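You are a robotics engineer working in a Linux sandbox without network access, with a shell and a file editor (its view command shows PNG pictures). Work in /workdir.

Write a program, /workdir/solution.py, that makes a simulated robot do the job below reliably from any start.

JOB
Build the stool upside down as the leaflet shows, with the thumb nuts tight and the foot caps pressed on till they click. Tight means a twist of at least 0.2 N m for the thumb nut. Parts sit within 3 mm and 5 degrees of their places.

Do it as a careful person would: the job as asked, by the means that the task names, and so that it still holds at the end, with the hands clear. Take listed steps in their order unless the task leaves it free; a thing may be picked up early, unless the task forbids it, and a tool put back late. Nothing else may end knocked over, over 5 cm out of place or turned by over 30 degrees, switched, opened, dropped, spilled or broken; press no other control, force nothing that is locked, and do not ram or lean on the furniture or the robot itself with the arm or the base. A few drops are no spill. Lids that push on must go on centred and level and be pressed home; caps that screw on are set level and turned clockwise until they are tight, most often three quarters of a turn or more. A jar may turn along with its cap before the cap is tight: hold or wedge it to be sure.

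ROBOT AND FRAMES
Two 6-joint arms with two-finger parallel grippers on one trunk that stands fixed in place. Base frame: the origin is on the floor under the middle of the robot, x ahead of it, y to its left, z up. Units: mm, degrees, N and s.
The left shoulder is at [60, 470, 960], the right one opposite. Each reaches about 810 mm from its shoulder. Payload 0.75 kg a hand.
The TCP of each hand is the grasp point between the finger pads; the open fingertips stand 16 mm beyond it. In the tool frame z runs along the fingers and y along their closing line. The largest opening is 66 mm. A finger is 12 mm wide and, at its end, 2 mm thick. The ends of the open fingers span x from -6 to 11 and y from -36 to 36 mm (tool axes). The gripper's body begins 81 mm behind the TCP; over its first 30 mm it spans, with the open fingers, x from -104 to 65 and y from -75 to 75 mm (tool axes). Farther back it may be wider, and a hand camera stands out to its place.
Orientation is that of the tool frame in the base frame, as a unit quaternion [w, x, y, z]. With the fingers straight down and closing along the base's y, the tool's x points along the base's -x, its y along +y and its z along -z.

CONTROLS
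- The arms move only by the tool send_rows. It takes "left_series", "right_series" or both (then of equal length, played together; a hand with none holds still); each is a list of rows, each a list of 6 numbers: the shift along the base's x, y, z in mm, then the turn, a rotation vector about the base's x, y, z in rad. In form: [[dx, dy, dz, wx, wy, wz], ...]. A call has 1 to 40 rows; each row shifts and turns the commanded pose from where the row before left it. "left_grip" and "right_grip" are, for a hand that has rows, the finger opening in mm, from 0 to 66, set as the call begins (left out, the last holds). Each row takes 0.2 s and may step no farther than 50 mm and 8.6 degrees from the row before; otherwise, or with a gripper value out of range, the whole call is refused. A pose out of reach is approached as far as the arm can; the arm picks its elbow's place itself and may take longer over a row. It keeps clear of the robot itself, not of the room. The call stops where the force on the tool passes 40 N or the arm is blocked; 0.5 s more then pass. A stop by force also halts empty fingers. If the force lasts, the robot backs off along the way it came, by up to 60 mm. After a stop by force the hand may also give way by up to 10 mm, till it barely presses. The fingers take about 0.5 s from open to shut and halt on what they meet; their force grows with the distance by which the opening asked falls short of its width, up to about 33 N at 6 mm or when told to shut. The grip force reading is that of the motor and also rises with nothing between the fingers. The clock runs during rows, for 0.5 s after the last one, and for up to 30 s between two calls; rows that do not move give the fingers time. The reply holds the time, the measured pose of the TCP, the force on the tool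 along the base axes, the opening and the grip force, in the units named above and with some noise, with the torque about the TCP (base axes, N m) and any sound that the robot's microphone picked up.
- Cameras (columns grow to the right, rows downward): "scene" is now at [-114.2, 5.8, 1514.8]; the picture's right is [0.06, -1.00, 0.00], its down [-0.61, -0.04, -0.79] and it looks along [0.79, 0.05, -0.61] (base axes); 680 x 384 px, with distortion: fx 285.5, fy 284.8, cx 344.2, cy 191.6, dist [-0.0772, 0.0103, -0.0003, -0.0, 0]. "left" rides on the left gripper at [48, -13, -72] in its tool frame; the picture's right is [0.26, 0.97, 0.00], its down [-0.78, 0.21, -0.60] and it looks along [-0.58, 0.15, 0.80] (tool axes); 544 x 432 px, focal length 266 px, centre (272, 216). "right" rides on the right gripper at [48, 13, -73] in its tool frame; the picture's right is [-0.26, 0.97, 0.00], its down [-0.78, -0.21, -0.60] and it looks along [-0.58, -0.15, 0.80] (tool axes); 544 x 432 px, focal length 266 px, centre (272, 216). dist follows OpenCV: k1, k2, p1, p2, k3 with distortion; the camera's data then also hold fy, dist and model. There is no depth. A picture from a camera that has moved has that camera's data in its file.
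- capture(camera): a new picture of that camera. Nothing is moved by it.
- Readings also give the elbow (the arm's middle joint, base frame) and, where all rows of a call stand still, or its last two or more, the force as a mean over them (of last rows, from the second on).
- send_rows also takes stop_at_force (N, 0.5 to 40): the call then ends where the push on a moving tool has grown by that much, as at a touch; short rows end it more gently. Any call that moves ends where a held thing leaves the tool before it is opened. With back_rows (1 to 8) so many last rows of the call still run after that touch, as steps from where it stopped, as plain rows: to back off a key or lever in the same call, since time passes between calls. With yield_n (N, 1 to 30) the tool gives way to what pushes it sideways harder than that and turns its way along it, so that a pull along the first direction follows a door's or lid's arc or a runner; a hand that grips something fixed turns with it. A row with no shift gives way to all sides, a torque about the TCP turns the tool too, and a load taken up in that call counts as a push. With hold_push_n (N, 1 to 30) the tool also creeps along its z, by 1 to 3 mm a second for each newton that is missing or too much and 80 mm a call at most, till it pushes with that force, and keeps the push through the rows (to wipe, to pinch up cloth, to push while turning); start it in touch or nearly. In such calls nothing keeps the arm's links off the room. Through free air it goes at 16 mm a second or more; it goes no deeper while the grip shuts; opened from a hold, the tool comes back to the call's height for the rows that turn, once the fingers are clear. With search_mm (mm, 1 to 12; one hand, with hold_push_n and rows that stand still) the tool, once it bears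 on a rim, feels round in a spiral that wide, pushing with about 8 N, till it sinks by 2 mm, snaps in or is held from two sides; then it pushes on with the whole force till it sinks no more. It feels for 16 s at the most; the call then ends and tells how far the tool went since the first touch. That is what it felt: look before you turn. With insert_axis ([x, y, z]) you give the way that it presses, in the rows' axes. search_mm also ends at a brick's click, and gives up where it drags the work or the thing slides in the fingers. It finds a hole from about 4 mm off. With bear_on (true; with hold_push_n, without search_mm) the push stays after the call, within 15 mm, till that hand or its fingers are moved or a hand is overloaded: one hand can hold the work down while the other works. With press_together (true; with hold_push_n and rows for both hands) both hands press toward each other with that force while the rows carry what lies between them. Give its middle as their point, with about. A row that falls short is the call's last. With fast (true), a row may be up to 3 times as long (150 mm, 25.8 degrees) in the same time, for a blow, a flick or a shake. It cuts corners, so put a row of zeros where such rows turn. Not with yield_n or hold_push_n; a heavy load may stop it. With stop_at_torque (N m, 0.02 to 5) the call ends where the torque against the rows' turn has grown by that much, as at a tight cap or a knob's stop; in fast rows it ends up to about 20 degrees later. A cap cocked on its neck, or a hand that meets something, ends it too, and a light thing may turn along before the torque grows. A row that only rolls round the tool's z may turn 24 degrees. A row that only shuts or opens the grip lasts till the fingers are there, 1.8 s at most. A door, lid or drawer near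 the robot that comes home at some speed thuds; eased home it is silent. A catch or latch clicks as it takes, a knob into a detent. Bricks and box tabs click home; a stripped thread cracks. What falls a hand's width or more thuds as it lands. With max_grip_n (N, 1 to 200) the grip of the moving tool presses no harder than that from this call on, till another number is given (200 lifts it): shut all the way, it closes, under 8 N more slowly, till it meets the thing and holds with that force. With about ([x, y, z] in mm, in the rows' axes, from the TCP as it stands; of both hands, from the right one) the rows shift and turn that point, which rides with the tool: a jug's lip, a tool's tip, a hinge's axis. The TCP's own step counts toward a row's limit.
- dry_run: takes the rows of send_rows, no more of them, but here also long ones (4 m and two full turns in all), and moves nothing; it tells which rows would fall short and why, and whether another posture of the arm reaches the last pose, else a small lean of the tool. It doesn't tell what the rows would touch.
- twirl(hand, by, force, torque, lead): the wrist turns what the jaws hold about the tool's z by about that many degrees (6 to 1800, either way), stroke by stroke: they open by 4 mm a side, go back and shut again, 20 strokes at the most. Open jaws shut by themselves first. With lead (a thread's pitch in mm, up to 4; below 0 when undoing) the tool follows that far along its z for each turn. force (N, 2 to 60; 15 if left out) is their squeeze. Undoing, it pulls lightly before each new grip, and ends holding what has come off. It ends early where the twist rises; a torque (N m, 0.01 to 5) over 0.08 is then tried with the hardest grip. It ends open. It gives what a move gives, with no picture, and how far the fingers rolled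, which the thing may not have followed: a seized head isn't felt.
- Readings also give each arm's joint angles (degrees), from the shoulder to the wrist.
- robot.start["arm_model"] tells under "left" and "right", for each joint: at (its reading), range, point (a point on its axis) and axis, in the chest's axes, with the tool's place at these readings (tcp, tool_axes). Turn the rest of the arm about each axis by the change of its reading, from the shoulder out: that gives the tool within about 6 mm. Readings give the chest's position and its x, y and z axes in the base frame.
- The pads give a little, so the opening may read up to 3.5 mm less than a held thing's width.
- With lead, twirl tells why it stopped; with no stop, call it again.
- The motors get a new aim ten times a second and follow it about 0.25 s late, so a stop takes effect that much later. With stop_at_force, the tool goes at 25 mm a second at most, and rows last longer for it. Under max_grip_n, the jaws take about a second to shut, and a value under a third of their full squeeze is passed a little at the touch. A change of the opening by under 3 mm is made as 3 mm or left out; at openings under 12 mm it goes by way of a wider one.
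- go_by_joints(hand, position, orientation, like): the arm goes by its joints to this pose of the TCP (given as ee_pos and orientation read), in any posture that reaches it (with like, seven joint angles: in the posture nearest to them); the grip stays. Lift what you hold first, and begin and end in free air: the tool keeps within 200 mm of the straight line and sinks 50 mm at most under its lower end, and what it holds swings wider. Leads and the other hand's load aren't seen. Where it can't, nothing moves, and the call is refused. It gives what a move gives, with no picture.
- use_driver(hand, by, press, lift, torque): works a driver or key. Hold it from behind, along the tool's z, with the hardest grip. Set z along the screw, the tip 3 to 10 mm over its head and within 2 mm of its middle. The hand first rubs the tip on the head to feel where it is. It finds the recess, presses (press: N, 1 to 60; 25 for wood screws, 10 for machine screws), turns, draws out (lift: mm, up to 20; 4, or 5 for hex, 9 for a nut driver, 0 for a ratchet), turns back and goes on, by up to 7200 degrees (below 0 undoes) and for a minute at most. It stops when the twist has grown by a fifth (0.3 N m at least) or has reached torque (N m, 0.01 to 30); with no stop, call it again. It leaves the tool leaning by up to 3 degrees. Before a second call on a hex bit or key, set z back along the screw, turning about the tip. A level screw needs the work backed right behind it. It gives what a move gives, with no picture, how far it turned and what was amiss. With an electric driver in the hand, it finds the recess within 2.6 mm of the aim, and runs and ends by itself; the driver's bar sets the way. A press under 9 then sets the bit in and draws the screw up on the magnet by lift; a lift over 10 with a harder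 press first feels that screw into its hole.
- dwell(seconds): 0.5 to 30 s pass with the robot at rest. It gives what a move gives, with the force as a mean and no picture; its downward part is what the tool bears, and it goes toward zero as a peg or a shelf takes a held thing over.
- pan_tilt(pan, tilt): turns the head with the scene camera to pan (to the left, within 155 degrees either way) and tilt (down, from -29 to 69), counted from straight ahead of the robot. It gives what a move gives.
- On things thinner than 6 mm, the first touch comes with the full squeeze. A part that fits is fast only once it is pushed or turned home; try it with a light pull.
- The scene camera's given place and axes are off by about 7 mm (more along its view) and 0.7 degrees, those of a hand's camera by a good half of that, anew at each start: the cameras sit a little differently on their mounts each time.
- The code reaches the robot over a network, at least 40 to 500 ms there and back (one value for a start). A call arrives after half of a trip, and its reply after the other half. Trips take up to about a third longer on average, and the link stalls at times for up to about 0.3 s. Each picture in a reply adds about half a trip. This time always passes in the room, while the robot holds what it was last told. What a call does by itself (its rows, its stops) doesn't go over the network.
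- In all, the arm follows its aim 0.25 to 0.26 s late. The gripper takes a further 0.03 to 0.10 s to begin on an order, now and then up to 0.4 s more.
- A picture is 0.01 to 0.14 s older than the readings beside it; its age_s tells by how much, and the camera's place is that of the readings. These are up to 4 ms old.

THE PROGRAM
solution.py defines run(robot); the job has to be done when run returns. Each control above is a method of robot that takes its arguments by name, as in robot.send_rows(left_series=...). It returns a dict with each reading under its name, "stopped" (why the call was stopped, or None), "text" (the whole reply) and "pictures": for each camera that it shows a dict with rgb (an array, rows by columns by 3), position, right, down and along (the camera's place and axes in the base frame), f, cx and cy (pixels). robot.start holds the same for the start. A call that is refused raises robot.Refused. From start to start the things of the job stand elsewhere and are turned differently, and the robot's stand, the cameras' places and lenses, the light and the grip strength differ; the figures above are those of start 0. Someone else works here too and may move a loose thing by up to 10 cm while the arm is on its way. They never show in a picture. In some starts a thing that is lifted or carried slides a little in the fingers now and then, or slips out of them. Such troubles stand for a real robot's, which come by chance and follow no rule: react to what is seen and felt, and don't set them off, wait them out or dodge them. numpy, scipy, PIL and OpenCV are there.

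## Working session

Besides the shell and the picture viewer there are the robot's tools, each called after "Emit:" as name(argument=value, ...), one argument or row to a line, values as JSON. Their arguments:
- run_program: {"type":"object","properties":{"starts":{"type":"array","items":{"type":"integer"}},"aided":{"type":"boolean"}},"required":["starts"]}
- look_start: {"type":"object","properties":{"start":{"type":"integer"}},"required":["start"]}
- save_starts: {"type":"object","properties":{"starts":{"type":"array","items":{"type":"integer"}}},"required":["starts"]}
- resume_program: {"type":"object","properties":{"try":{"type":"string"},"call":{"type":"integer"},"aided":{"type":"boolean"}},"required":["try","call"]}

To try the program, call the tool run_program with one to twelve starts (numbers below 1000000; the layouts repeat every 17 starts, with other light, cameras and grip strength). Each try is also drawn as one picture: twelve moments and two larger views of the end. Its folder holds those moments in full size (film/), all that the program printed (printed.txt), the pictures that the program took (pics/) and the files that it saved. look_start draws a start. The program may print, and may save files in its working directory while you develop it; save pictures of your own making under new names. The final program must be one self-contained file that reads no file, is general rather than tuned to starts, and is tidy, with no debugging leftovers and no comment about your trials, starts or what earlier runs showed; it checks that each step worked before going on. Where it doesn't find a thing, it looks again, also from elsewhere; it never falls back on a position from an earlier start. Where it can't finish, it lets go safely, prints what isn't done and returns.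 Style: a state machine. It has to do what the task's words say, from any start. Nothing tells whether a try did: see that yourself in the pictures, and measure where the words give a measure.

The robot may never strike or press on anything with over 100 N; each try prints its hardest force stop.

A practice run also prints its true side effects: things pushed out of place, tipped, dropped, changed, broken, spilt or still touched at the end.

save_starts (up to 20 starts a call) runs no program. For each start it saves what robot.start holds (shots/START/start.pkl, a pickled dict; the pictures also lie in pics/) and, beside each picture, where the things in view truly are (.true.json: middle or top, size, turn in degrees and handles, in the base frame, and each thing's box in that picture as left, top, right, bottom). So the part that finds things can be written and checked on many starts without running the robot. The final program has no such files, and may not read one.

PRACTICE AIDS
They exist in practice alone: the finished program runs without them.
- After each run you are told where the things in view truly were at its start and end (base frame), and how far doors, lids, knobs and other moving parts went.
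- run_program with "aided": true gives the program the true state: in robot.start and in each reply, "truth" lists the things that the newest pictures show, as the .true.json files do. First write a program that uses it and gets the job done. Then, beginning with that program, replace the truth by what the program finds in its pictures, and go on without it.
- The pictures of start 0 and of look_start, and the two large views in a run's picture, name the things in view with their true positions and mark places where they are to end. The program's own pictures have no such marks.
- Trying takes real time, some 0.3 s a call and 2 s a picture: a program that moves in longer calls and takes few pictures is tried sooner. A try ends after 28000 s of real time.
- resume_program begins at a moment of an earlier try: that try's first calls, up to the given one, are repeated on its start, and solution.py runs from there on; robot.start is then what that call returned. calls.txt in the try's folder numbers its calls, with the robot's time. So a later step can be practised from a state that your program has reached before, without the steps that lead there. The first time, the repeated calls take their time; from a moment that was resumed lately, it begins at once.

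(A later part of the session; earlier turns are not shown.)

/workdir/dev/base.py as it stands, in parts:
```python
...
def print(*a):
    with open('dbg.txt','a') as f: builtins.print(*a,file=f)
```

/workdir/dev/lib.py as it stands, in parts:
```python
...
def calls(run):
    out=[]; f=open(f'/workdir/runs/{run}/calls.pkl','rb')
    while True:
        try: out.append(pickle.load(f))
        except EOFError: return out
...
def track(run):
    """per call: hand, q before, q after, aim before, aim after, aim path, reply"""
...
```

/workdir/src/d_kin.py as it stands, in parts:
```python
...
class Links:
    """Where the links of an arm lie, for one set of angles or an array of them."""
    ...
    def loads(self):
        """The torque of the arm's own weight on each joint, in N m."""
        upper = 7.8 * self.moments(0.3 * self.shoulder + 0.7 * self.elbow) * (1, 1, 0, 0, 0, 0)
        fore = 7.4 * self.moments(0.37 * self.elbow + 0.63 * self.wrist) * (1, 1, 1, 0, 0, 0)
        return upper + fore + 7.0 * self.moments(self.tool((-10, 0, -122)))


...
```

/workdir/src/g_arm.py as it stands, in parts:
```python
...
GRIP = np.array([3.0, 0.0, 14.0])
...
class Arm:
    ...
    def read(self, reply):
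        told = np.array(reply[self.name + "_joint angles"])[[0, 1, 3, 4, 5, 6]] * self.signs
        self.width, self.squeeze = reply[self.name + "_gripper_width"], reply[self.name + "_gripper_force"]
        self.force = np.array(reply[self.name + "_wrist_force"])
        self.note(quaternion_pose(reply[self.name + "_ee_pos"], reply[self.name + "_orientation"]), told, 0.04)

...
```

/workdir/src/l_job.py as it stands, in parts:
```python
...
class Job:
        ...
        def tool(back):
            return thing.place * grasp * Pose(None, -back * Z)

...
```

```bash
cd /workdir; cat dev/harness.py; grep -n "STROKE\|UPSET\|strokes" runs/024_start7/dbg.txt | sed -n '1,90p' | cut -c1-150
```

```text
# ---- development harness (not part of the final program)
import pickle, builtins, time, sys, types, os, traceback
np.set_printoptions(precision=2,suppress=True,linewidth=250)
RESUME=None; STOP_AT=None
class _S: calls=0; pics=0; now=0.; truth=[]; looks=0; cpu=0.
def dbg(*a):
    with open('dbg.txt','a') as f: builtins.print('%4d %6.1f'%(_S.calls,_S.now),*a,file=f)
def extra(r): return [l for l in r['text'].split('\n') if l and not l.startswith(('left_','right_','time','chest','head','stops so far')) and 'joints allow a turn' not in l]
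def dbg_look(cell,p,near,support):
    os.makedirs('looks',exist_ok=True)
    k=2; im=cv2.resize(np.clip(255*(p.rgb/255)**.75,0,255).astype('uint8'),None,fx=k,fy=k,interpolation=cv2.INTER_CUBIC)
    for t in cell.world.things:
        if not t.shape: continue
        pts=[]
        for part in t.shape:
            pts.append(Edges._sample(part,t.place.inv(p.pose.t),p.f/5.)[2])
        W=t.place(np.vstack(pts)); W=W[p.pose.inv(W)[:,2]>15]
        if not len(W): continue
        u=p.project(W); u=((u[p.shows(u)]+.5)*k).astype(int); s=support.get(t)
        im[u[:,1],u[:,0]]=(255,255,255) if s is None else (0,255,255) if s>.45 else (255,0,255)
    cv2.putText(im,str(_S.calls),(5,25),0,.8,(255,255,0),2)
    cv2.imwrite('looks/%04d.jpg'%_S.calls,im[...,::-1],[cv2.IMWRITE_JPEG_QUALITY,88])
class Tap:
    def __init__(s,robot):
        s._r=robot; s.start=robot.start; s.Refused=robot.Refused; pickle.dump(robot.start,open('start.pkl','wb'))
    def __getattr__(s,name):
        if name.startswith('_'): raise AttributeError(name)
        f=getattr(s._r,name)
        def call(**kw):
            try: r=f(**kw)
            except s.Refused as e: _S.calls+=1; dbg('    >> REFUSED',name,e); raise
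            _S.calls+=1; _S.now=r.get('time',_S.now)
            if r.get('truth'): _S.truth=r['truth']
            keep={k:v for k,v in r.items() if k!='pictures'}
            if name=='capture': keep['pictures']={c:{k:(cv2.imencode('.png',v)[1] if k=='rgb' and KEEP_PICS else None if k=='rgb' else v) for k,v in d.items()} for c,d in r['pictures'].items()}
            with open('calls.pkl','ab') as fh: pickle.dump((_S.calls,name,kw,keep),fh)
            if name not in('capture','dry_run') and extra(r): dbg('    >>',name,extra(r))
            return r
        return call
KEEP_PICS=False
class _P(pickle.Pickler):
    def persistent_id(s,o):
        if isinstance(o,Tap): return ('robot',)
        if isinstance(o,type) and globals().get(o.__name__) is o and not o.__module__.startswith(('scipy','numpy')): return ('g',o.__name__)
        if isinstance(o,enum.Enum): return ('e',type(o).__name__,o.name)
        if isinstance(o,Kind): return ('g',next(k for k,v in globals().items() if v is o))
def save_state(obj,tag=''):
    os.makedirs('states',exist_ok=True)
    with open('states/%d.pkl'%_S.calls,'wb') as f: _P(f).dump((_S.calls,_S.now,obj))
    dbg('===',tag,'cpu %.0f'%time.process_time(),time.strftime('%H:%M:%S'))
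    if STOP_AT and STOP_AT(obj): obj.state=State.GIVE_UP; obj.give_up=lambda:State.GIVE_UP
def load_state(path,robot):
    class U(pickle.Unpickler):
        def persistent_load(s,i): return robot if i[0]=='robot' else globals()[i[1]] if i[0]=='g' else globals()[i[1]][i[2]]
    _S.calls,_S.now,obj=U(open(path,'rb')).load(); return obj
def resume(robot):
    job=load_state(RESUME,robot)
    if 'PATCH' in globals(): PATCH(job)
    job.run()
def D(t): return t*[1,1,1,57.3,57.3,57.3]
127:  36   67.0 UPSET FIT Upset('stopped in row 4 (left hand): the arm was blocked; the commanded pose is now the measured one')
135:  39   72.3 UPSET SET_DOWN Upset('stopped in row 5 (left hand): the arm was blocked; the commanded pose is now the measured one')
490: 178  290.0 UPSET FIT Upset('stopped in row 4 (right hand): the arm was blocked; the commanded pose is now the measured one')
498: 181  296.1 UPSET SET_DOWN Upset('stopped in row 4 (right hand): the arm was blocked; the commanded pose is now the measured one')
506: 184  302.0 UPSET SET_DOWN Upset('stopped in row 4 (right hand): the arm was blocked; the commanded pose is now the measured one')
563: 207  343.3 UPSET FIT Upset('stopped in row 4 (right hand): the arm was blocked; the commanded pose is now the measured one')
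632: 236  385.2 UPSET FIT Upset('stopped in row 4 (right hand): the arm was blocked; the commanded pose is now the measured one')
640: 239  391.1 UPSET SET_DOWN Upset('stopped in row 9 (right hand): the arm was blocked; the commanded pose is now the measured one')
648: 242  396.7 UPSET SET_DOWN Upset('stopped in row 6 (right hand): the arm was blocked; the commanded pose is now the measured one')
656: 245  401.9 UPSET SET_DOWN Upset('stopped in row 5 (right hand): the arm was blocked; the commanded pose is now the measured one')
664: 248  407.1 UPSET SET_DOWN Upset('stopped in row 4 (right hand): the arm was blocked; the commanded pose is now the measured one')
672: 251  412.4 UPSET SET_DOWN Upset('stopped in row 3 (right hand): the arm was blocked; the commanded pose is now the measured one')
680: 254  417.9 UPSET SET_DOWN Upset('stopped in row 6 (right hand): the arm was blocked; the commanded pose is now the measured one')
822: 309  505.4 UPSET FIT Upset('stopped in row 4 (left hand): the arm was blocked; the commanded pose is now the measured one')
830: 312  510.7 UPSET SET_DOWN Upset('stopped in row 4 (left hand): the arm was blocked; the commanded pose is now the measured one')
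897: 334  546.8 UPSET FIT Upset('stopped in row 5 (left hand): the arm was blocked; the commanded pose is now the measured one')
905: 337  553.0 UPSET SET_DOWN Upset('stopped in row 7 (left hand): the arm was blocked; the commanded pose is now the measured one')
913: 340  558.2 UPSET SET_DOWN Upset('stopped in row 4 (left hand): the arm was blocked; the commanded pose is now the measured one')
921: 343  563.6 UPSET SET_DOWN Upset('stopped in row 3 (left hand): the arm was blocked; the commanded pose is now the measured one')
929: 346  569.1 UPSET SET_DOWN Upset('stopped in row 3 (left hand): the arm was blocked; the commanded pose is now the measured one')
1026: 380  616.2 UPSET FIT Upset('stopped in row 4 (left hand): the arm was blocked; the commanded pose is now the measured one')
1075: 401  658.2 UPSET FIT Upset('stopped in row 8 (left hand): the arm was blocked; the commanded pose is now the measured one')
1083: 404  665.7 UPSET SET_DOWN Upset('stopped in row 13 (left hand): the arm was blocked; the commanded pose is now the measured one')
1091: 407  671.6 UPSET SET_DOWN Upset('stopped in row 6 (left hand): the arm was blocked; the commanded pose is now the measured one')
1839: 690 1118.7   strokes 3.1 left tilt 14 120
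1856: 699 1141.5 STROKE 0 turned 119 twist 0.01 width 25.5 nut z 37.5
1861: 702 1148.4 STROKE 1 turned 119 twist 0.03 width 25.7 nut z 37.2
1864: 704 1154.8 STROKE 2 turned 118 twist 0.04 width 25.7 nut z 36.9
1873: 708 1163.4 STROKE 3 turned 119 twist 0.06 width 25.5 nut z 36.5
1885: 713 1172.5 STROKE 4 turned 119 twist 0.04 width 25.5 nut z 36.4
1894: 717 1181.2 STROKE 5 turned 118 twist 0.04 width 26.0 nut z 36.1
1904: 722 1191.0 STROKE 6 turned 119 twist 0.02 width 0.0 nut z 35.8
1905: 722 1191.0 UPSET TIGHTEN Upset('lost the nut')
1914: 726 1195.9   strokes 3.1 left tilt 14 120
1930: 734 1211.8 STROKE 0 turned 119 twist 0.02 width 25.3 nut z 35.5
1935: 737 1219.1 STROKE 1 turned 119 twist 0.03 width 25.7 nut z 35.1
1942: 741 1227.8 STROKE 2 turned 119 twist 0.02 width 24.9 nut z 34.8
1947: 744 1235.2 STROKE 3 turned 120 twist 0.02 width 25.5 nut z 34.5
1955: 748 1243.4 STROKE 4 turned 119 twist 0.05 width 26.0 nut z 34.3
1961: 751 1250.7 STROKE 5 turned 119 twist 0.04 width 26.0 nut z 33.9
1969: 755 1258.9 STROKE 6 turned 119 twist 0.05 width 24.9 nut z 33.6
1975: 758 1266.0 STROKE 7 turned 119 twist 0.03 width 25.5 nut z 33.3
1984: 762 1273.7 STROKE 8 turned 119 twist 0.04 width 25.7 nut z 33.1
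1993: 766 1282.4 STROKE 9 turned 119 twist 0.05 width 25.7 nut z 32.8
1999: 769 1289.9 STROKE 10 turned 119 twist 0.05 width 25.7 nut z 32.4
2009: 774 1298.6 STROKE 11 turned 50 twist -0.18 width 25.3 nut z 32.1
2022: 780 1307.3 STROKE 12 turned 15 twist -0.10 width 0.0 nut z 32.2
2023: 780 1307.3 UPSET TIGHTEN Upset('lost the nut')
2032: 784 1312.3   strokes 3.3 right tilt 5 120
2053: 794 1336.0 STROKE 0 turned 9 twist -0.33 width 24.6 nut z 31.2
2057: 797 1340.5 STROKE 1 turned 8 twist -0.33 width 24.6 nut z 31.2
2061: 800 1345.4 STROKE 2 turned 11 twist -0.28 width 24.6 nut z 31.2
2069: 805 1352.4 STROKE 3 turned 12 twist -0.29 width 24.6 nut z 31.2
2076: 810 1359.2 STROKE 4 turned 15 twist -0.29 width 24.2 nut z 31.1
2082: 814 1365.0 STROKE 5 turned 10 twist -0.29 width 24.9 nut z 31.1
2086: 817 1369.5 STROKE 6 turned 5 twist -0.30 width 24.9 nut z 31.1
2090: 820 1374.2 STROKE 7 turned 4 twist -0.33 width 24.9 nut z 31.1
2101: 826 1382.0 STROKE 8 turned 5 twist -0.35 width 24.9 nut z 31.1
2108: 830 1388.0 STROKE 9 turned 12 twist -0.22 width 24.6 nut z 31.1
2118: 835 1394.8 STROKE 10 turned 6 twist -0.28 width 24.9 nut z 31.1
2125: 839 1400.7 STROKE 11 turned 13 twist -0.36 width 24.6 nut z 31.1
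2136: 845 1408.4 STROKE 12 turned 3 twist -0.29 width 25.1 nut z 31.3
2143: 849 1414.2 STROKE 13 turned 4 twist -0.30 width 24.6 nut z 31.3
2150: 853 1420.0 STROKE 14 turned 4 twist -0.31 width 25.1 nut z 31.3
2157: 857 1426.0 STROKE 15 turned 4 twist -0.30 width 24.9 nut z 31.3
2168: 863 1433.9 STROKE 16 turned 7 twist -0.30 width 24.6 nut z 31.3
2178: 868 1440.9 STROKE 17 turned 4 twist -0.29 width 25.1 nut z 31.3
2188: 873 1447.9 STROKE 18 turned 3 twist -0.27 width 25.1 nut z 31.3
2198: 878 1455.2 STROKE 19 turned 17 twist -0.35 width 24.0 nut z 31.3
2209: 884 1463.1 STROKE 20 turned 14 twist -0.20 width 24.6 nut z 31.3
2219: 889 1470.3 STROKE 21 turned 7 twist -0.28 width 24.9 nut z 31.3
2227: 894 1477.5 STROKE 22 turned 9 twist -0.31 width 25.1 nut z 31.3
2234: 898 1483.5 STROKE 23 turned 14 twist -0.35 width 24.6 nut z 31.3
2245: 904 1491.2 STROKE 24 turned 4 twist -0.25 width 25.1 nut z 31.2
2252: 908 1497.0 STROKE 25 turned 4 twist -0.27 width 24.6 nut z 31.2
2262: 913 1504.1 STROKE 26 turned 4 twist -0.25 width 24.9 nut z 31.2
2269: 917 1509.9 STROKE 27 turned 4 twist -0.27 width 24.9 nut z 31.2
2280: 923 1517.7 STROKE 28 turned 4 twist -0.26 width 24.6 nut z 31.3
2290: 928 1524.6 STROKE 29 turned 5 twist -0.26 width 24.9 nut z 31.3
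2300: 933 1531.7 STROKE 30 turned 3 twist -0.23 width 24.6 nut z 31.3
2307: 937 1537.8 STROKE 31 turned 5 twist -0.30 width 24.9 nut z 31.3
2318: 943 1545.7 STROKE 32 turned 5 twist -0.31 width 24.6 nut z 31.1
2328: 948 1552.7 STROKE 33 turned 3 twist -0.24 width 24.9 nut z 31.1
2335: 952 1558.7 STROKE 34 turned 5 twist -0.27 width 25.1 nut z 31.1
2342: 956 1564.6 STROKE 35 turned 4 twist -0.26 width 24.9 nut z 31.1
2347: 960 1570.1 STROKE 36 turned 5 twist -0.29 width 24.9 nut z 31.0
2354: 964 1575.9 STROKE 37 turned 5 twist -0.28 width 24.9 nut z 31.0
2364: 969 1582.9 STROKE 38 turned 5 twist -0.29 width 24.6 nut z 31.0
2374: 974 1590.0 STROKE 39 turned 5 twist -0.31 width 24.6 nut z 31.0
2385: 980 1597.8 STROKE 40 turned 4 twist -0.29 width 25.1 nut z 31.2
```

```bash
cd /workdir; sed -n '1996,2070p' runs/024_start7/dbg.txt | cut -c1-230
```

```text
 768 1286.3   follow l 1 miss [ 0.02 -0.11  0.16  0.05 -0.27  0.13] F [ 1.6 -1.   0.5]
 768 1286.3   joints [-0.62 -0.37 -0.83  1.63  0.76  4.42] got [ 0.06 -0.32 -0.51 -0.12  0.1   0.48]
 769 1289.9     >> send_rows ['stops so far: 24']
 769 1289.9 STROKE 10 turned 119 twist 0.05 width 25.7 nut z 32.4
 770 1292.7     >> send_rows ['stops so far: 24']
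 771 1293.8     >> send_rows ['stops so far: 24']
 771 1293.8   follow l 1 miss [-0.02  0.04  0.11  0.29  0.47 -0.28] F [-1.4  0.8  0.3]
 771 1293.8   joints [-0.64 -0.45  0.91  1.84  0.66  4.97] got [-1.8   1.91 -0.68  0.6   0.56  0.62]
 772 1295.0     >> send_rows ['stops so far: 24']
 772 1295.0   follow l 1 miss [-0.   -0.02 -0.19  0.01  0.02 -0.32] F [-3.5  4.1  1.1]
 772 1295.0   joints [ 1.17 -2.36  1.59  1.26  0.08  4.34] got [ 1.75 -2.94  2.84 -0.53 -0.15  0.84]
 773 1297.6     >> send_rows ['stops so far: 24', 'stopped in row 7 (left hand): the torque grew by the amount asked; the commanded pose is now the measured one']
 774 1298.6     >> go_by_joints ['stops so far: 24']
 774 1298.6 STROKE 11 turned 50 twist -0.18 width 25.3 nut z 32.1
 775 1300.9     >> send_rows ['stops so far: 24']
 776 1300.9   nut/cap [279.     6.45 738.89] clar 0.99 hole 2.20 nut 0.49 0.23 cap 0.19 0.09
 776 1300.9   sighting nut [276.99   8.78 738.89] sup 0.49 like 0.82 shine -0.19
 776 1300.9   look l [ 0.62  0.05 -0.36 -0.04  0.01  0.05] seat 0.81 leg 0.56 stra 0.57 nut 0.42 nut 0.47 wash 0.56
 777 1302.7     >> send_rows ['stops so far: 24']
 777 1302.7   follow l 1 miss [ 0.15  0.18 -0.37 -0.05  0.2   0.38] F [-3.9  5.5  0.2]
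 777 1302.7   joints [ 2.72  0.6  -1.37  1.97 -0.52  4.09] got [ 4.25  0.95 -1.18 -0.03 -0.19  0.33]
 778 1303.8     >> send_rows ['stops so far: 24']
 778 1303.8   follow l 1 miss [-0.15  0.07 -0.15  0.06 -0.08 -0.01] F [-2.6  2.9  1.6]
 778 1303.8   joints [-1.53 -0.34 -0.2   2.   -0.33  3.76] got [-2.13 -1.7  -0.16  0.1  -0.01  0.06]
 779 1305.9     >> send_rows ['stops so far: 24', 'stopped in row 6 (left hand): the torque grew by the amount asked; the commanded pose is now the measured one']
 780 1307.3     >> go_by_joints ['stops so far: 24', 'stopped (left hand): the held thing left the tool; the commanded pose is now the measured one']
 780 1307.3 STROKE 12 turned 15 twist -0.10 width 0.0 nut z 32.2
 780 1307.3 UPSET TIGHTEN Upset('lost the nut')
 780 1307.3 === REGROUP cpu 90 19:51:01
 781 1308.3     >> go_by_joints ['stops so far: 24']
 782 1309.9     >> send_rows ['stops so far: 24']
 783 1312.3     >> send_rows ['stops so far: 24']
 783 1312.3   follow l 7 miss [ 0.02  0.16 -0.45 -0.19  0.51 -0.03] F [-0.4  0.2 -1.6]
 784 1312.3   look l [-0.12  0.46  0.22 -0.11 -0.09  0.1 ] seat 0.57 leg 0.74 leg 0.63 leg 0.58 stra 0.80 nut 0.41 nut 0.70 wash 0.69 nut 0.14
 784 1312.3 === CHOOSE cpu 90 19:51:08
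 784 1312.3 === TIGHTEN cpu 90 19:51:08
 784 1312.3   strokes 3.3 right tilt 5 120
 784 1312.3   route l to [ 300.  600. 1060.] q [ 28. -16. 108.   0.  89.   8.] length 801 least gap 17.7
 785 1318.9     >> send_rows ['stops so far: 24']
 785 1318.9   follow l 20 miss [-0.09 -0.23 -0.11 -0.13  0.29 -0.26] F [3.8 0.6 2.3]
 785 1318.9   route r to [401.69 -22.26 842.  ] q [52. 53. 47.  3. 84.  1.] length 863 least gap 4.1
 786 1325.0     >> send_rows ['stops so far: 24']
 786 1325.0   follow r 25 miss [ 0.06 -0.04 -0.05  0.03  0.07  0.03] F [ 5.   6.3 -0.7]
 787 1325.0   nut/cap [ 525.59 -132.24  738.94] clar 0.72 hole 1.39 nut 0.76 0.39 cap 0.30 0.14
 787 1325.0   sighting nut [ 529.43 -134.04  738.94] sup 0.76 like 0.83 shine -0.70
 787 1325.0   found again nut [ 528.09 -134.74  738.73] -> nut [ 529.43 -134.04  738.94] 0 0.3617021276595745 0.84 0.76
 787 1325.0   look r [ 1.11  0.51  0.37 -0.05  0.14  0.13] seat 0.47 wash 0.94 leg 0.61 leg 0.68 stra 0.53 stra 0.26 nut 0.52 cap 0.29 wash 0.84 nut 0.72
 788 1328.1     >> send_rows ['stops so far: 24']
 788 1328.1   follow r 7 miss [ 0.24  0.31  0.04 -0.2  -0.1   0.18] F [1.4 0.5 1.4]
 789 1330.0     >> send_rows ['stops so far: 24']
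 790 1330.0   look r [ 0.68  0.32 -0.03 -0.11  0.01 -0.07] seat 0.18 leg 0.49 stra 0.71 nut 0.34 wash 0.57
 791 1331.9     >> send_rows ['stops so far: 24']
 791 1331.9   nudge [ 2.2   0.45  7.36  0.65 -0.11  0.49] by [5.9  0.1  6.36] exp [2.42 0.81 6.82 0.03 0.05 0.25] got [ 3.57 -1.48  6.3  -0.14 -0.02  0.18]
 792 1333.0     >> send_rows ['stops so far: 24']
 792 1333.0   nudge [-1.37  1.94  1.07  0.79 -0.09  0.32] by [-3.97  3.89  1.07] exp [-1.24  1.83  1.06  0.01 -0.03 -0.03] got [-2.63  2.71  0.91 -0.03 -0.03  0.09]
 793 1335.0     >> send_rows ['stops so far: 24', 'stopped in row 6 (right hand): the torque grew by the amount asked; the commanded pose is now the measured one']
 794 1336.0     >> go_by_joints ['stops so far: 24']
 794 1336.0 STROKE 0 turned 9 twist -0.33 width 24.6 nut z 31.2
 795 1337.6     >> send_rows ['stops so far: 24']
 796 1339.6     >> send_rows ['stops so far: 24', 'stopped in row 6 (right hand): the torque grew by the amount asked; the commanded pose is now the measured one']
 797 1340.5     >> go_by_joints ['stops so far: 24']
 797 1340.5 STROKE 1 turned 8 twist -0.33 width 24.6 nut z 31.2
 798 1342.4     >> send_rows ['stops so far: 24']
 799 1344.4     >> send_rows ['stops so far: 24', 'stopped in row 6 (right hand): the torque grew by the amount asked; the commanded pose is now the measured one']
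 800 1345.4     >> go_by_joints ['stops so far: 24']
 800 1345.4 STROKE 2 turned 11 twist -0.28 width 24.6 nut z 31.2
 801 1347.1     >> send_rows ['stops so far: 24']
 802 1348.3     >> send_rows ['stops so far: 24']
 802 1348.3   nudge [ 0.11 -1.66 -1.4   1.25  0.61  2.47] by [ 3.01 -3.11  0.2 ] exp [ 0.02 -1.55 -1.57 -0.14  0.11  0.34] got [ 2.3  -2.32  0.11 -0.05  0.14  0.56]
 803 1349.5     >> send_rows ['stops so far: 24']
 803 1349.5   nudge [-2.19  0.66 -1.51  1.31  0.47  1.91] by [-4.44  3.01  0.59] exp [-2.19  0.31 -1.   -0.19  0.13 -0.02] got [-1.37  0.91  0.09 -0.01  0.02  0.02]
 804 1351.5     >> send_rows ['stops so far: 24', 'stopped in row 6 (right hand): the torque grew by the amount asked; the commanded pose is now the measured one']
 805 1352.4     >> go_by_joints ['stops so far: 24']
 805 1352.4 STROKE 3 turned 12 twist -0.29 width 24.6 nut z 31.2
 806 1354.2     >> send_rows ['stops so far: 24']
```

```bash
cd /workdir; cat > /tmp/a.py <<'E'
exec(open('/workdir/dev/lib.py').read())
C=calls('024_start7')
for c,n,kw,r in C:
    if c in (769,773,774,779,793,794,796,797,799,800):
        print(c,n,{k:(np.array(v).shape if 'series' in k else v) for k,v in kw.items()})
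        h='left' if 'left_series' in kw or kw.get('hand')=='left' else 'right'
        print('   ',r.get('stopped'),'T',r.get(h+'_wrist_torque'),'F',r.get(h+'_wrist_force'),r.get(h+'_joint angles'),r.get(h+'_gripper_force'))
        if c in(773,793): print(r['text'][-700:])
E
python3 /tmp/a.py
```

```text
769 send_rows {'left_series': (9, 6), 'stop_at_torque': 0.25, 'left_grip': 0.0}
    None T [0.02, -0.02, 0.06] F [-3.0, 3.4, 5.0] [50.2, 53.7, 0.0, 55.2, 18.5, 63.3, 4.2] 33.0
773 send_rows {'left_series': (9, 6), 'stop_at_torque': 0.25, 'left_grip': 0.0}
    stopped in row 7 (left hand): the torque grew by the amount asked; the commanded pose is now the measured one T [0.05, -0.12, -0.16] F [-0.2, 0.6, 3.9] [50.2, 53.8, 0.0, 55.2, 18.8, 63.4, 73.2] 33.8
, 55.2, 18.8, 63.4, 73.2]
left_elbow: [236.9, 257.0, 1088.9]
right_ee_pos: [292.2, -601.7, 1061.8]
right_orientation: [0.009, 0.186, 0.982, 0.022]
right_wrist_force: [0.2, -0.6, -0.5]
right_wrist_torque: [0.01, 0.0, -0.04]
right_gripper_width: 37.6
right_gripper_force: 0.1
right_joint angles: [-31.7, -17.5, 0.0, 108.0, 2.8, 89.5, -10.3]
right_elbow: [32.0, -453.1, 1263.8]
left joints allow a turn about the tool's z of: [250.0, -100.0]
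chest position: [-0.1, -0.0, 960.0]
chest axes: [[1.0, 0.0, 0.0001], [0.0, 1.0, 0.0], [-0.0001, 0.0, 1.0]]
head pan, tilt: [0.0, 52.0]
stops so far: 24
stopped in row 7 (left hand): the torque grew by the amount asked; the commanded pose is now the measured one
774 go_by_joints {'hand': 'left', 'position': [396.5303103277021, -26.49359940716994, 824.1964399521381], 'orientation': [-0.09553652070003779, -0.254058439994881, 0.9512419322643673, -0.14651234958818826], 'like': [50.29745785918118, 51.97736018264163, 0.0, 54.71781462376481, 19.007487569583176, 63.56209238615917, 73.13641383255765]}
    None T [0.39, 0.18, 0.02] F [4.4, -2.7, 3.2] [50.2, 53.7, 0.0, 55.2, 18.8, 63.4, 73.6] 33.3
779 send_rows {'left_series': (9, 6), 'stop_at_torque': 0.25, 'left_grip': 0.0}
    stopped in row 6 (left hand): the torque grew by the amount asked; the commanded pose is now the measured one T [-0.02, -0.01, -0.1] F [2.4, -8.1, 1.7] [50.5, 54.3, 0.0, 53.9, 19.6, 64.0, 107.8] 31.8
793 send_rows {'right_series': (9, 6), 'stop_at_torque': 0.25, 'right_grip': 0.0}
    stopped in row 6 (right hand): the torque grew by the amount asked; the commanded pose is now the measured one T [-0.09, -0.21, -0.32] F [-1.4, 0.3, 3.3] [51.7, 55.5, 0.0, 50.7, 4.7, 78.3, -48.1] 32.5
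 4.1, 91.1, -6.5]
left_elbow: [33.0, 454.8, 1263.9]
right_ee_pos: [390.3, -25.1, 798.9]
right_orientation: [0.04, 0.757, -0.651, -0.039]
right_wrist_force: [-1.4, 0.3, 3.3]
right_wrist_torque: [-0.09, -0.21, -0.32]
right_gripper_width: 25.1
right_gripper_force: 32.5
right_joint angles: [51.7, 55.5, 0.0, 50.7, 4.7, 78.3, -48.1]
right_elbow: [233.9, -248.9, 1080.9]
right joints allow a turn about the tool's z of: [220.0, -120.0]
chest position: [-0.1, -0.1, 960.0]
chest axes: [[1.0, 0.0, 0.0001], [0.0, 1.0, 0.0001], [-0.0001, -0.0001, 1.0]]
head pan, tilt: [0.0, 52.0]
stops so far: 24
stopped in row 6 (right hand): the torque grew by the amount asked; the commanded pose is now the measured one
794 go_by_joints {'hand': 'right', 'position': [394.3326432308308, -20.7445308290126, 816.9971234084946], 'orientation': [0.022225073656100713, 0.7580535840421545, -0.6506051387698576, -0.03967068474427516], 'like': [51.688346710638996, 53.7454911212969, 0.0, 50.436290085546794, 4.745958694328854, 78.22377542780623, -48.10220355819072]}
    None T [-0.01, 0.02, 0.19] F [2.7, 3.5, 3.7] [51.8, 55.5, 0.0, 50.7, 4.6, 78.3, -48.8] 33.0
796 send_rows {'right_series': (9, 6), 'stop_at_torque': 0.25, 'right_grip': 0.0}
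    stopped in row 6 (right hand): the torque grew by the amount asked; the commanded pose is now the measured one T [0.0, -0.2, -0.33] F [-0.1, -0.5, 2.1] [51.8, 55.4, 0.0, 50.6, 4.6, 78.4, -47.6] 32.8
797 go_by_joints {'hand': 'right', 'position': [394.2315192497722, -20.89578498850879, 817.5066782324478], 'orientation': [0.022733963710645, 0.7559946294064604, -0.6530481557415011, -0.03851484759434833], 'like': [51.72977864225549, 53.703842771900405, 0.0, 50.411937372905676, 4.620901937194252, 78.33313221544587, -47.65928010104866]}
    None T [0.24, -0.35, 0.1] F [-2.6, -1.8, 0.9] [51.8, 55.4, 0.0, 50.6, 4.6, 78.4, -48.2] 32.9
799 send_rows {'right_series': (9, 6), 'stop_at_torque': 0.25, 'right_grip': 0.0}
    stopped in row 6 (right hand): the torque grew by the amount asked; the commanded pose is now the measured one T [-0.02, -0.17, -0.28] F [0.3, 1.8, 1.5] [51.8, 55.4, 0.0, 50.6, 4.5, 78.4, -44.0] 33.1
800 go_by_joints {'hand': 'right', 'position': [394.3468860867493, -20.608164732569822, 818.1150433004923], 'orientation': [0.023078521047504824, 0.7350725008421976, -0.6765736158143087, -0.037201381100830946], 'like': [51.76437038135595, 53.65004912466424, 0.0, 50.39056765062384, 4.547658124864275, 78.31111234330692, -43.99486706627393]}
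    None T [0.13, -0.17, 0.08] F [-2.3, -2.0, -0.5] [51.8, 55.4, 0.0, 50.6, 4.5, 78.4, -44.4] 32.9
```

```bash
cd /workdir; grep -n "twirl" dev/*.py | cut -c1-220; ls runs | tail -32 | tr '\n' ' '; grep -l twirl runs/*/calls.txt; grep -h "heard" runs/024_start*/dbg.txt | cut -c1-200 | sort | uniq -c | head -20; ls runs/024_start7; ls notes* NOTES* 2>/dev/null
```

```text
dev/e4.py:22:            r=g.rec('twirl',robot.twirl(hand=h,by=by),h); dbg(extra(r),r[h+'_gripper_width'])
005_start16 005_start9 006_start1 007_start3 007_start5 007_start6 007_start9 008_start3 009_start3 010_start3 011_start3 012_start3 013_start3 014_start3 015_start3 016_start3 017_start3 018_start3 019_start0 020_start0 021_start0 022_start3 023_start102 023_start103 023_start104 023_start107 023_start110 023_start112 023_start115 023_start118 024_start3 024_start7 runs/007_start3/calls.txt
runs/007_start5/calls.txt
runs/007_start6/calls.txt
runs/007_start9/calls.txt
runs/015_start3/calls.txt
calls.pkl
calls.txt
dbg.txt
film
film.png
looks
pics
printed.txt
solution.py
start.pkl
states
```

```bash
cd /workdir; grep -n "twirl" runs/015_start3/calls.txt runs/007_start3/calls.txt | cut -c1-300; grep -n -i "twirl" runs/015_start3/dbg.txt runs/015_start3/printed.txt | cut -c1-400
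```

```text
runs/015_start3/calls.txt:61:61 122.5 s twirl
runs/015_start3/calls.txt:64:64 163.7 s twirl
runs/015_start3/calls.txt:67:67 204.4 s twirl
runs/007_start3/calls.txt:46:46 59.0 s twirl
runs/007_start3/calls.txt:47:47 61.1 s twirl
runs/015_start3/dbg.txt:75:  61  122.5     >> twirl ['fingers rolled: 360.0', 'strokes: 6']
runs/015_start3/dbg.txt:80:  64  163.7     >> twirl ['fingers rolled: 360.0', 'strokes: 4']
runs/015_start3/dbg.txt:85:  67  204.4     >> twirl ['fingers rolled: 360.0', 'strokes: 4']
```

```bash
cd /workdir
cat > /tmp/a.py <<'E'
exec(open('/workdir/dev/lib.py').read())
T=track('024_start7')
for t in T:
    if 692<=t['c']<=772:
        L0,L1=Links(t['sh'],t['q0']),Links(t['sh'],t['q'])
        own=L1.loads()[1]
        mid=np.array([0,0.55+0.13*own,0.3,0,0,0]); 
        d=L1.tool(GRIP*Z)-L0.tool(GRIP*Z)
        kind='roll' if abs(t['q'][5]-t['q0'][5])>30 else 'set '
        print(t['c'],kind,'g',t['kw'].get(t['h']+'_grip'),'dq',(t['q']-t['q0'])[:5],'rest',(t['q']-t['path'][-1]-mid)[:5],'d',d.round(1),'z %.1f'%L1.tool(GRIP*Z)[2], 'daim',(t['path'][-1]-t['path'][0])[:5] if kind=='roll' and abs(t['path'][-1]-t['path'][0])[:5].max()>.02 else '')
E
python3 /tmp/a.py
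```

```text
692 roll g 38.0 dq [-79.82  65.97 -53.35 -11.47 -21.83] rest [-0.01 -1.35  0.33  0.39  0.29] d [  98.7 -601.4 -210. ] z 836.9 daim [-79.77  66.62 -53.63 -11.84 -21.96]
694 set  g None dq [-0.75  5.21 -1.44 -0.4  -3.53] rest [ 0.06 -1.41  0.55  0.32  0.26] d [ -1.9  -9.8 -43.9] z 793.0 daim 
695 roll g 38.0 dq [-0.05  0.04  0.07 -0.24 -0.53] rest [ 0.01 -1.36  0.62  0.08 -0.27] d [ 0.1 -1.8 -0.4] z 792.6 daim 
697 set  g None dq [ 0.29  0.13 -0.3  -0.09  0.52] rest [-0.13 -0.96  0.65 -0.03 -0.44] d [1.6 1.9 0.2] z 792.8 daim 
698 set  g None dq [-0.17 -0.09 -0.04 -0.05  0.41] rest [ 0.18 -0.73  0.94 -0.22 -0.51] d [-2.4 -0.4  1. ] z 793.8 daim 
699 roll g 0.0 dq [-0.03  0.14 -0.67  0.56  0.9 ] rest [ 0.16 -0.6   0.27  0.33  0.39] d [0.6 1.1 1.4] z 795.2 daim 
700 roll g 38.0 dq [-0.15  0.02 -0.18 -0.34 -0.36] rest [ 0.01 -0.57  0.09 -0.01  0.03] d [-0.6 -3.2  1.2] z 796.4 daim 
701 set  g None dq [ 0.35  0.04  0.23 -0.04 -0.25] rest [-0.08 -0.44 -0.23  0.07  0.09] d [ 2.8  2.3 -1.5] z 794.9 daim 
702 roll g 0.0 dq [-0.02 -0.05  0.36 -0.32 -0.06] rest [-0.1  -0.51  0.13 -0.25  0.02] d [-1.8  0.3 -1.1] z 793.8 daim 
703 roll g 38.0 dq [ 0.05  0.04 -0.09  0.22  0.11] rest [-0.05 -0.46  0.04 -0.02  0.14] d [ 0.9  0.8 -0.1] z 793.7 daim 
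704 roll g 0.0 dq [-0.13  0.03 -0.37  0.07  0.36] rest [-0.18 -0.44 -0.33  0.04  0.5 ] d [-0.8 -1.1  1.5] z 795.2 daim 
705 roll g 38.0 dq [ 0.19  0.02  0.36 -0.19 -0.41] rest [ 0.01 -0.4   0.02 -0.14  0.08] d [ 1.1  1.1 -1.9] z 793.3 daim 
706 set  g None dq [ 0.01  0.08 -0.23 -0.32  0.22] rest [-0.08 -0.44 -0.23  0.27  0.44] d [-0.7 -0.8  0.6] z 793.9 daim 
707 set  g None dq [ 0.01 -0.12  0.28 -0.39 -0.25] rest [-0.12 -0.65  0.02  0.08  0.19] d [-0.8 -0.7  0.2] z 794.1 daim 
708 roll g 0.0 dq [ 0.08 -0.12  0.16 -0.03  0.13] rest [-0.04 -0.78  0.18  0.04  0.33] d [-0.   1.1  0.3] z 794.4 daim 
709 roll g 38.0 dq [ 0.06  0.09  0.15 -0.26 -0.54] rest [ 0.03 -0.67  0.33 -0.21 -0.21] d [ 0.7 -0.8 -1.4] z 793.1 daim 
711 set  g None dq [ 0.01  0.01 -0.01 -0.32  0.06] rest [ 0.03 -0.64  0.3  -0.01 -0.15] d [-0.9 -0.5  0.2] z 793.3 daim 
712 set  g None dq [ 0.25  0.05 -0.06 -0.37  0.01] rest [-0.   -0.52  0.18 -0.21 -0.17] d [1.4 0.5 0.1] z 793.4 daim 
713 roll g 0.0 dq [-0.07  0.09 -0.59  0.22  0.86] rest [-0.07 -0.45 -0.42  0.01  0.69] d [-0.6  0.2  1.8] z 795.2 daim 
714 roll g 38.0 dq [ 0.11  0.04  0.19 -0.2  -0.6 ] rest [ 0.04 -0.39 -0.23 -0.19  0.09] d [ 1.5 -0.5 -1.1] z 794.1 daim 
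715 set  g None dq [-0.   -0.04  0.44  0.04 -0.14] rest [-0.07 -0.47 -0.04  0.18 -0.07] d [-0.9  1.4 -2. ] z 792.1 daim 
716 set  g None dq [-0.09  0.03  0.05 -0.35 -0.14] rest [ 0.16 -0.38 -0.13 -0.15  0.1 ] d [-1.4 -1.5 -0.2] z 791.9 daim 
717 roll g 0.0 dq [-0.04 -0.13  0.03  0.37  0.16] rest [ 0.12 -0.52 -0.1   0.22  0.26] d [0.2 0.9 0.8] z 792.7 daim 
718 roll g 38.0 dq [-0.02  0.14  0.41 -0.57 -0.37] rest [ 0.1  -0.37  0.31 -0.36 -0.11] d [-2.1 -0.4 -3. ] z 789.7 daim 
719 set  g None dq [ 0.39  0.02 -0.74  0.03  0.08] rest [0.01 1.51 0.12 0.05 0.21] d [ 5.6 -0.3  3.8] z 793.5 daim 
720 set  g None dq [-0.15 -0.03 -0.14 -0.08  0.73] rest [ 0.22  1.36 -0.61  0.    0.35] d [-2.9  0.2  0.9] z 794.4 daim 
721 roll g 0.0 dq [-0.19 -0.86  0.1   0.29  0.22] rest [ 0.03  0.48 -0.52  0.3   0.57] d [-0.3 -1.3  8. ] z 802.4 daim 
724 set  g 32.0 dq [-0.49 -0.16 -0.23 -0.09  0.08] rest [-0.45 -0.28 -0.05 -0.16  0.09] d [-3.7 -4.1  3. ] z 805.5 daim 
725 set  g None dq [ 0.21 -2.73 -3.45  0.62  5.77] rest [ 0.08  1.65  0.01 -0.15 -0.14] d [ 2.3  0.3 44.7] z 850.2 daim 
727 roll g 38.0 dq [ 0.64 -1.87  6.22  1.75 -3.99] rest [-0.02  1.59 -0.63 -0.05  0.4 ] d [  4.4  16.5 -15.7] z 834.5 daim [ 0.75 -1.79  6.87  1.65 -4.52]
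729 set  g None dq [-1.1   5.2  -1.55 -0.15 -3.65] rest [ 0.12 -1.32  0.34  0.12  0.3 ] d [ -3.6 -11.9 -43.3] z 791.2 daim 
730 roll g 38.0 dq [-0.08  0.25 -0.41  0.03  0.01] rest [ 0.04 -1.06 -0.06  0.16  0.31] d [ 0.2 -1.4 -0.4] z 790.8 daim 
732 set  g None dq [ 0.27  0.05 -0.25  0.01  0.56] rest [-0.12 -0.62  0.07  0.13  0.01] d [1.6 2.2 0.6] z 791.4 daim 
733 set  g None dq [-0.23 -0.03 -0.1  -0.05  0.4 ] rest [ 0.15 -0.32  0.22 -0.06 -0.01] d [-2.8 -0.9  0.7] z 792.1 daim 
734 roll g 0.0 dq [ 0.06 -0.09 -0.08  0.3   0.38] rest [ 0.2  -0.43  0.14  0.24  0.37] d [0.6 1.5 1. ] z 793.1 daim 
735 roll g 38.0 dq [-0.23 -0.04  0.06 -0.09 -0.63] rest [-0.02 -0.45  0.19  0.14 -0.25] d [-0.6 -3.   0.4] z 793.5 daim 
736 set  g None dq [0.19 0.08 0.35 0.07 0.1 ] rest [-0.3  -0.1  -0.35  0.36  0.33] d [ 0.2  3.1 -2.9] z 790.6 daim 
737 roll g 0.0 dq [ 0.13 -0.09  0.39 -0.39 -0.84] rest [-0.17 -0.2   0.04 -0.03 -0.52] d [ 1.4 -0.9 -0.6] z 790.0 daim 
738 roll g 38.0 dq [ 0.07 -0.01  0.21  0.34  0.24] rest [-0.1  -0.19  0.25  0.31 -0.28] d [ 0.1  2.6 -1.4] z 788.6 daim 
739 set  g None dq [-0.04  0.02 -0.06 -0.33  0.06] rest [ 0.14 -0.66  0.96 -0.1  -0.41] d [-1.2 -1.   0.4] z 789.0 daim 
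740 set  g None dq [-0.06  0.1  -1.3   0.13  0.7 ] rest [ 0.07 -0.84  0.49 -0.03 -0.25] d [ 2.  -3.2  5.7] z 794.7 daim 
741 roll g 0.0 dq [-0.05 -0.03  0.    0.36  1.39] rest [ 0.02 -0.88  0.49  0.33  1.13] d [-3.2  4.1 -0.6] z 794.1 daim 
742 roll g 38.0 dq [-0.01 -0.04 -0.26 -0.3  -1.15] rest [ 0.01 -0.9   0.23  0.03 -0.02] d [ 3.1 -4.9  2.6] z 796.7 daim 
743 set  g None dq [ 0.22  0.06  0.92 -0.09 -0.48] rest [-0.14 -0.22 -0.32  0.1   0.22] d [-0.2  3.6 -5.4] z 791.3 daim 
744 roll g 0.0 dq [ 0.01 -0.27  0.54 -0.49 -0.67] rest [-0.12 -0.5   0.22 -0.4  -0.45] d [-0.5 -1.2  0.5] z 791.8 daim 
745 roll g 38.0 dq [0.04 0.02 0.26 0.62 0.11] rest [-0.08 -0.47  0.48  0.23 -0.34] d [ 0.6  3.1 -2.2] z 789.6 daim 
747 set  g None dq [-0.36  0.09 -0.24  0.09  0.14] rest [ 0.08 -0.8   0.6   0.25  0.  ] d [-2.6 -2.3  0.3] z 789.9 daim 
748 roll g 0.0 dq [ 0.2   0.05 -0.32 -0.24  0.07] rest [ 0.28 -0.77  0.28  0.01  0.07] d [ 1.9 -0.4  1.4] z 791.3 daim 
749 roll g 38.0 dq [-0.17  0.07 -0.34 -0.04  0.1 ] rest [ 0.1  -0.68 -0.06 -0.03  0.17] d [-0.9 -2.   1.1] z 792.4 daim 
750 set  g None dq [ 0.23 -0.05  0.88 -0.17 -0.51] rest [-0.15 -1.36  0.14  0.15 -0.23] d [ 0.2  3.  -4. ] z 788.4 daim 
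751 roll g 0.0 dq [ 0.1   0.14 -0.1  -0.48 -0.6 ] rest [-0.05 -1.24  0.04 -0.33 -0.83] d [ 1.4 -2.2 -0.2] z 788.2 daim 
752 roll g 38.0 dq [-0.01  0.15 -0.06  0.66  0.78] rest [-0.06 -1.07 -0.02  0.33 -0.05] d [-0.8  3.5 -2.2] z 786.1 daim 
753 set  g None dq [ 0.05 -0.33  0.06 -0.27 -0.48] rest [ 0.04  1.45  0.56  0.34 -0.09] d [ 1.6 -2.1  3.5] z 789.6 daim 
754 set  g None dq [-0.31 -1.24  2.12 -0.26 -1.51] rest [ 0.06  1.33 -0.24  0.28  0.24] d [-3.9 -0.5  2. ] z 791.6 daim 
755 roll g 0.0 dq [ 0.22 -0.43  0.55 -0.14 -0.3 ] rest [ 0.28  0.88  0.31  0.13 -0.06] d [1.3 1.4 1.7] z 793.3 daim 
756 roll g 38.0 dq [-0.25 -0.04  0.   -0.02 -0.17] rest [ 0.03  0.85  0.31  0.11 -0.23] d [-1.7 -2.   0.5] z 793.9 daim 
757 set  g None dq [ 0.38  0.47 -0.1  -0.46 -0.57] rest [-0.11 -1.43  0.58  0.04 -0.1 ] d [ 3.3  0.4 -3.6] z 790.3 daim 
758 roll g 0.0 dq [ 0.02  0.01 -0.07  0.01  0.5 ] rest [-0.09 -1.44  0.51  0.04  0.4 ] d [-1.   1.1  0.1] z 790.4 daim 
759 roll g 38.0 dq [ 0.05  0.17 -0.14  0.02 -0.4 ] rest [-0.05 -1.26  0.37  0.06  0.01] d [ 1.7 -0.9 -0.8] z 789.6 daim 
761 set  g None dq [-0.02 -0.01 -0.02 -0.26  0.11] rest [-0.03 -1.19  0.17  0.18 -0.4 ] d [-1.  -0.5  0.4] z 790.0 daim 
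762 roll g 0.0 dq [ 0.13  0.03 -0.01 -0.26  0.41] rest [ 0.1  -1.17  0.16 -0.08  0.02] d [-0.6  1.2 -0.2] z 789.8 daim 
763 roll g 38.0 dq [-0.03  0.1   0.    0.17 -0.1 ] rest [ 0.07 -1.05  0.16  0.09 -0.09] d [ 0.2  0.2 -1.2] z 788.6 daim 
764 set  g None dq [ 0.04  0.    0.04 -0.1  -0.13] rest [-0.16 -1.28  0.54  0.38 -0.3 ] d [ 0.4 -0.1 -0.1] z 788.5 daim 
765 set  g None dq [ 0.09  0.07 -0.53 -0.1   0.72] rest [-0.06 -1.21  0.    0.3   0.25] d [0.2 0.1 2. ] z 790.5 daim 
766 roll g 0.0 dq [ 0.06 -0.14  0.29 -0.47 -0.43] rest [ 0.01 -1.37  0.29 -0.16 -0.18] d [-0.  -0.9  0.5] z 791.0 daim 
767 roll g 38.0 dq [-0.05  0.16 -0.15  0.33  0.1 ] rest [-0.04 -1.19  0.14  0.16 -0.08] d [ 0.2  0.5 -1.2] z 789.8 daim 
768 set  g None dq [ 0.02  0.07 -0.01 -0.11 -0.11] rest [-0.08 -1.24  0.4   0.25 -0.41] d [ 0.1 -0.3 -0.5] z 789.3 daim 
769 roll g 0.0 dq [ 0.08  0.04 -0.12 -0.42  0.43] rest [ 0.   -1.21  0.28 -0.18  0.01] d [-1.1  0.2  0.4] z 789.7 daim 
770 roll g 38.0 dq [ 0.02  0.05  0.28  0.15 -0.59] rest [ 0.02 -1.15  0.56 -0.03 -0.58] d [ 1.1  0.2 -1.9] z 787.8 daim 
771 set  g None dq [-0.05  0.01  0.02  0.17  0.65] rest [-0.01 -1.08 -0.09  0.54 -0.01] d [-1.9  1.8 -0.6] z 787.2 daim 
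772 set  g None dq [-0.03 -0.01 -0.47 -0.08 -0.23] rest [-0.02 -1.12  0.45  0.42  0.03] d [ 1.8 -2.8  2.8] z 790.0 daim 
```

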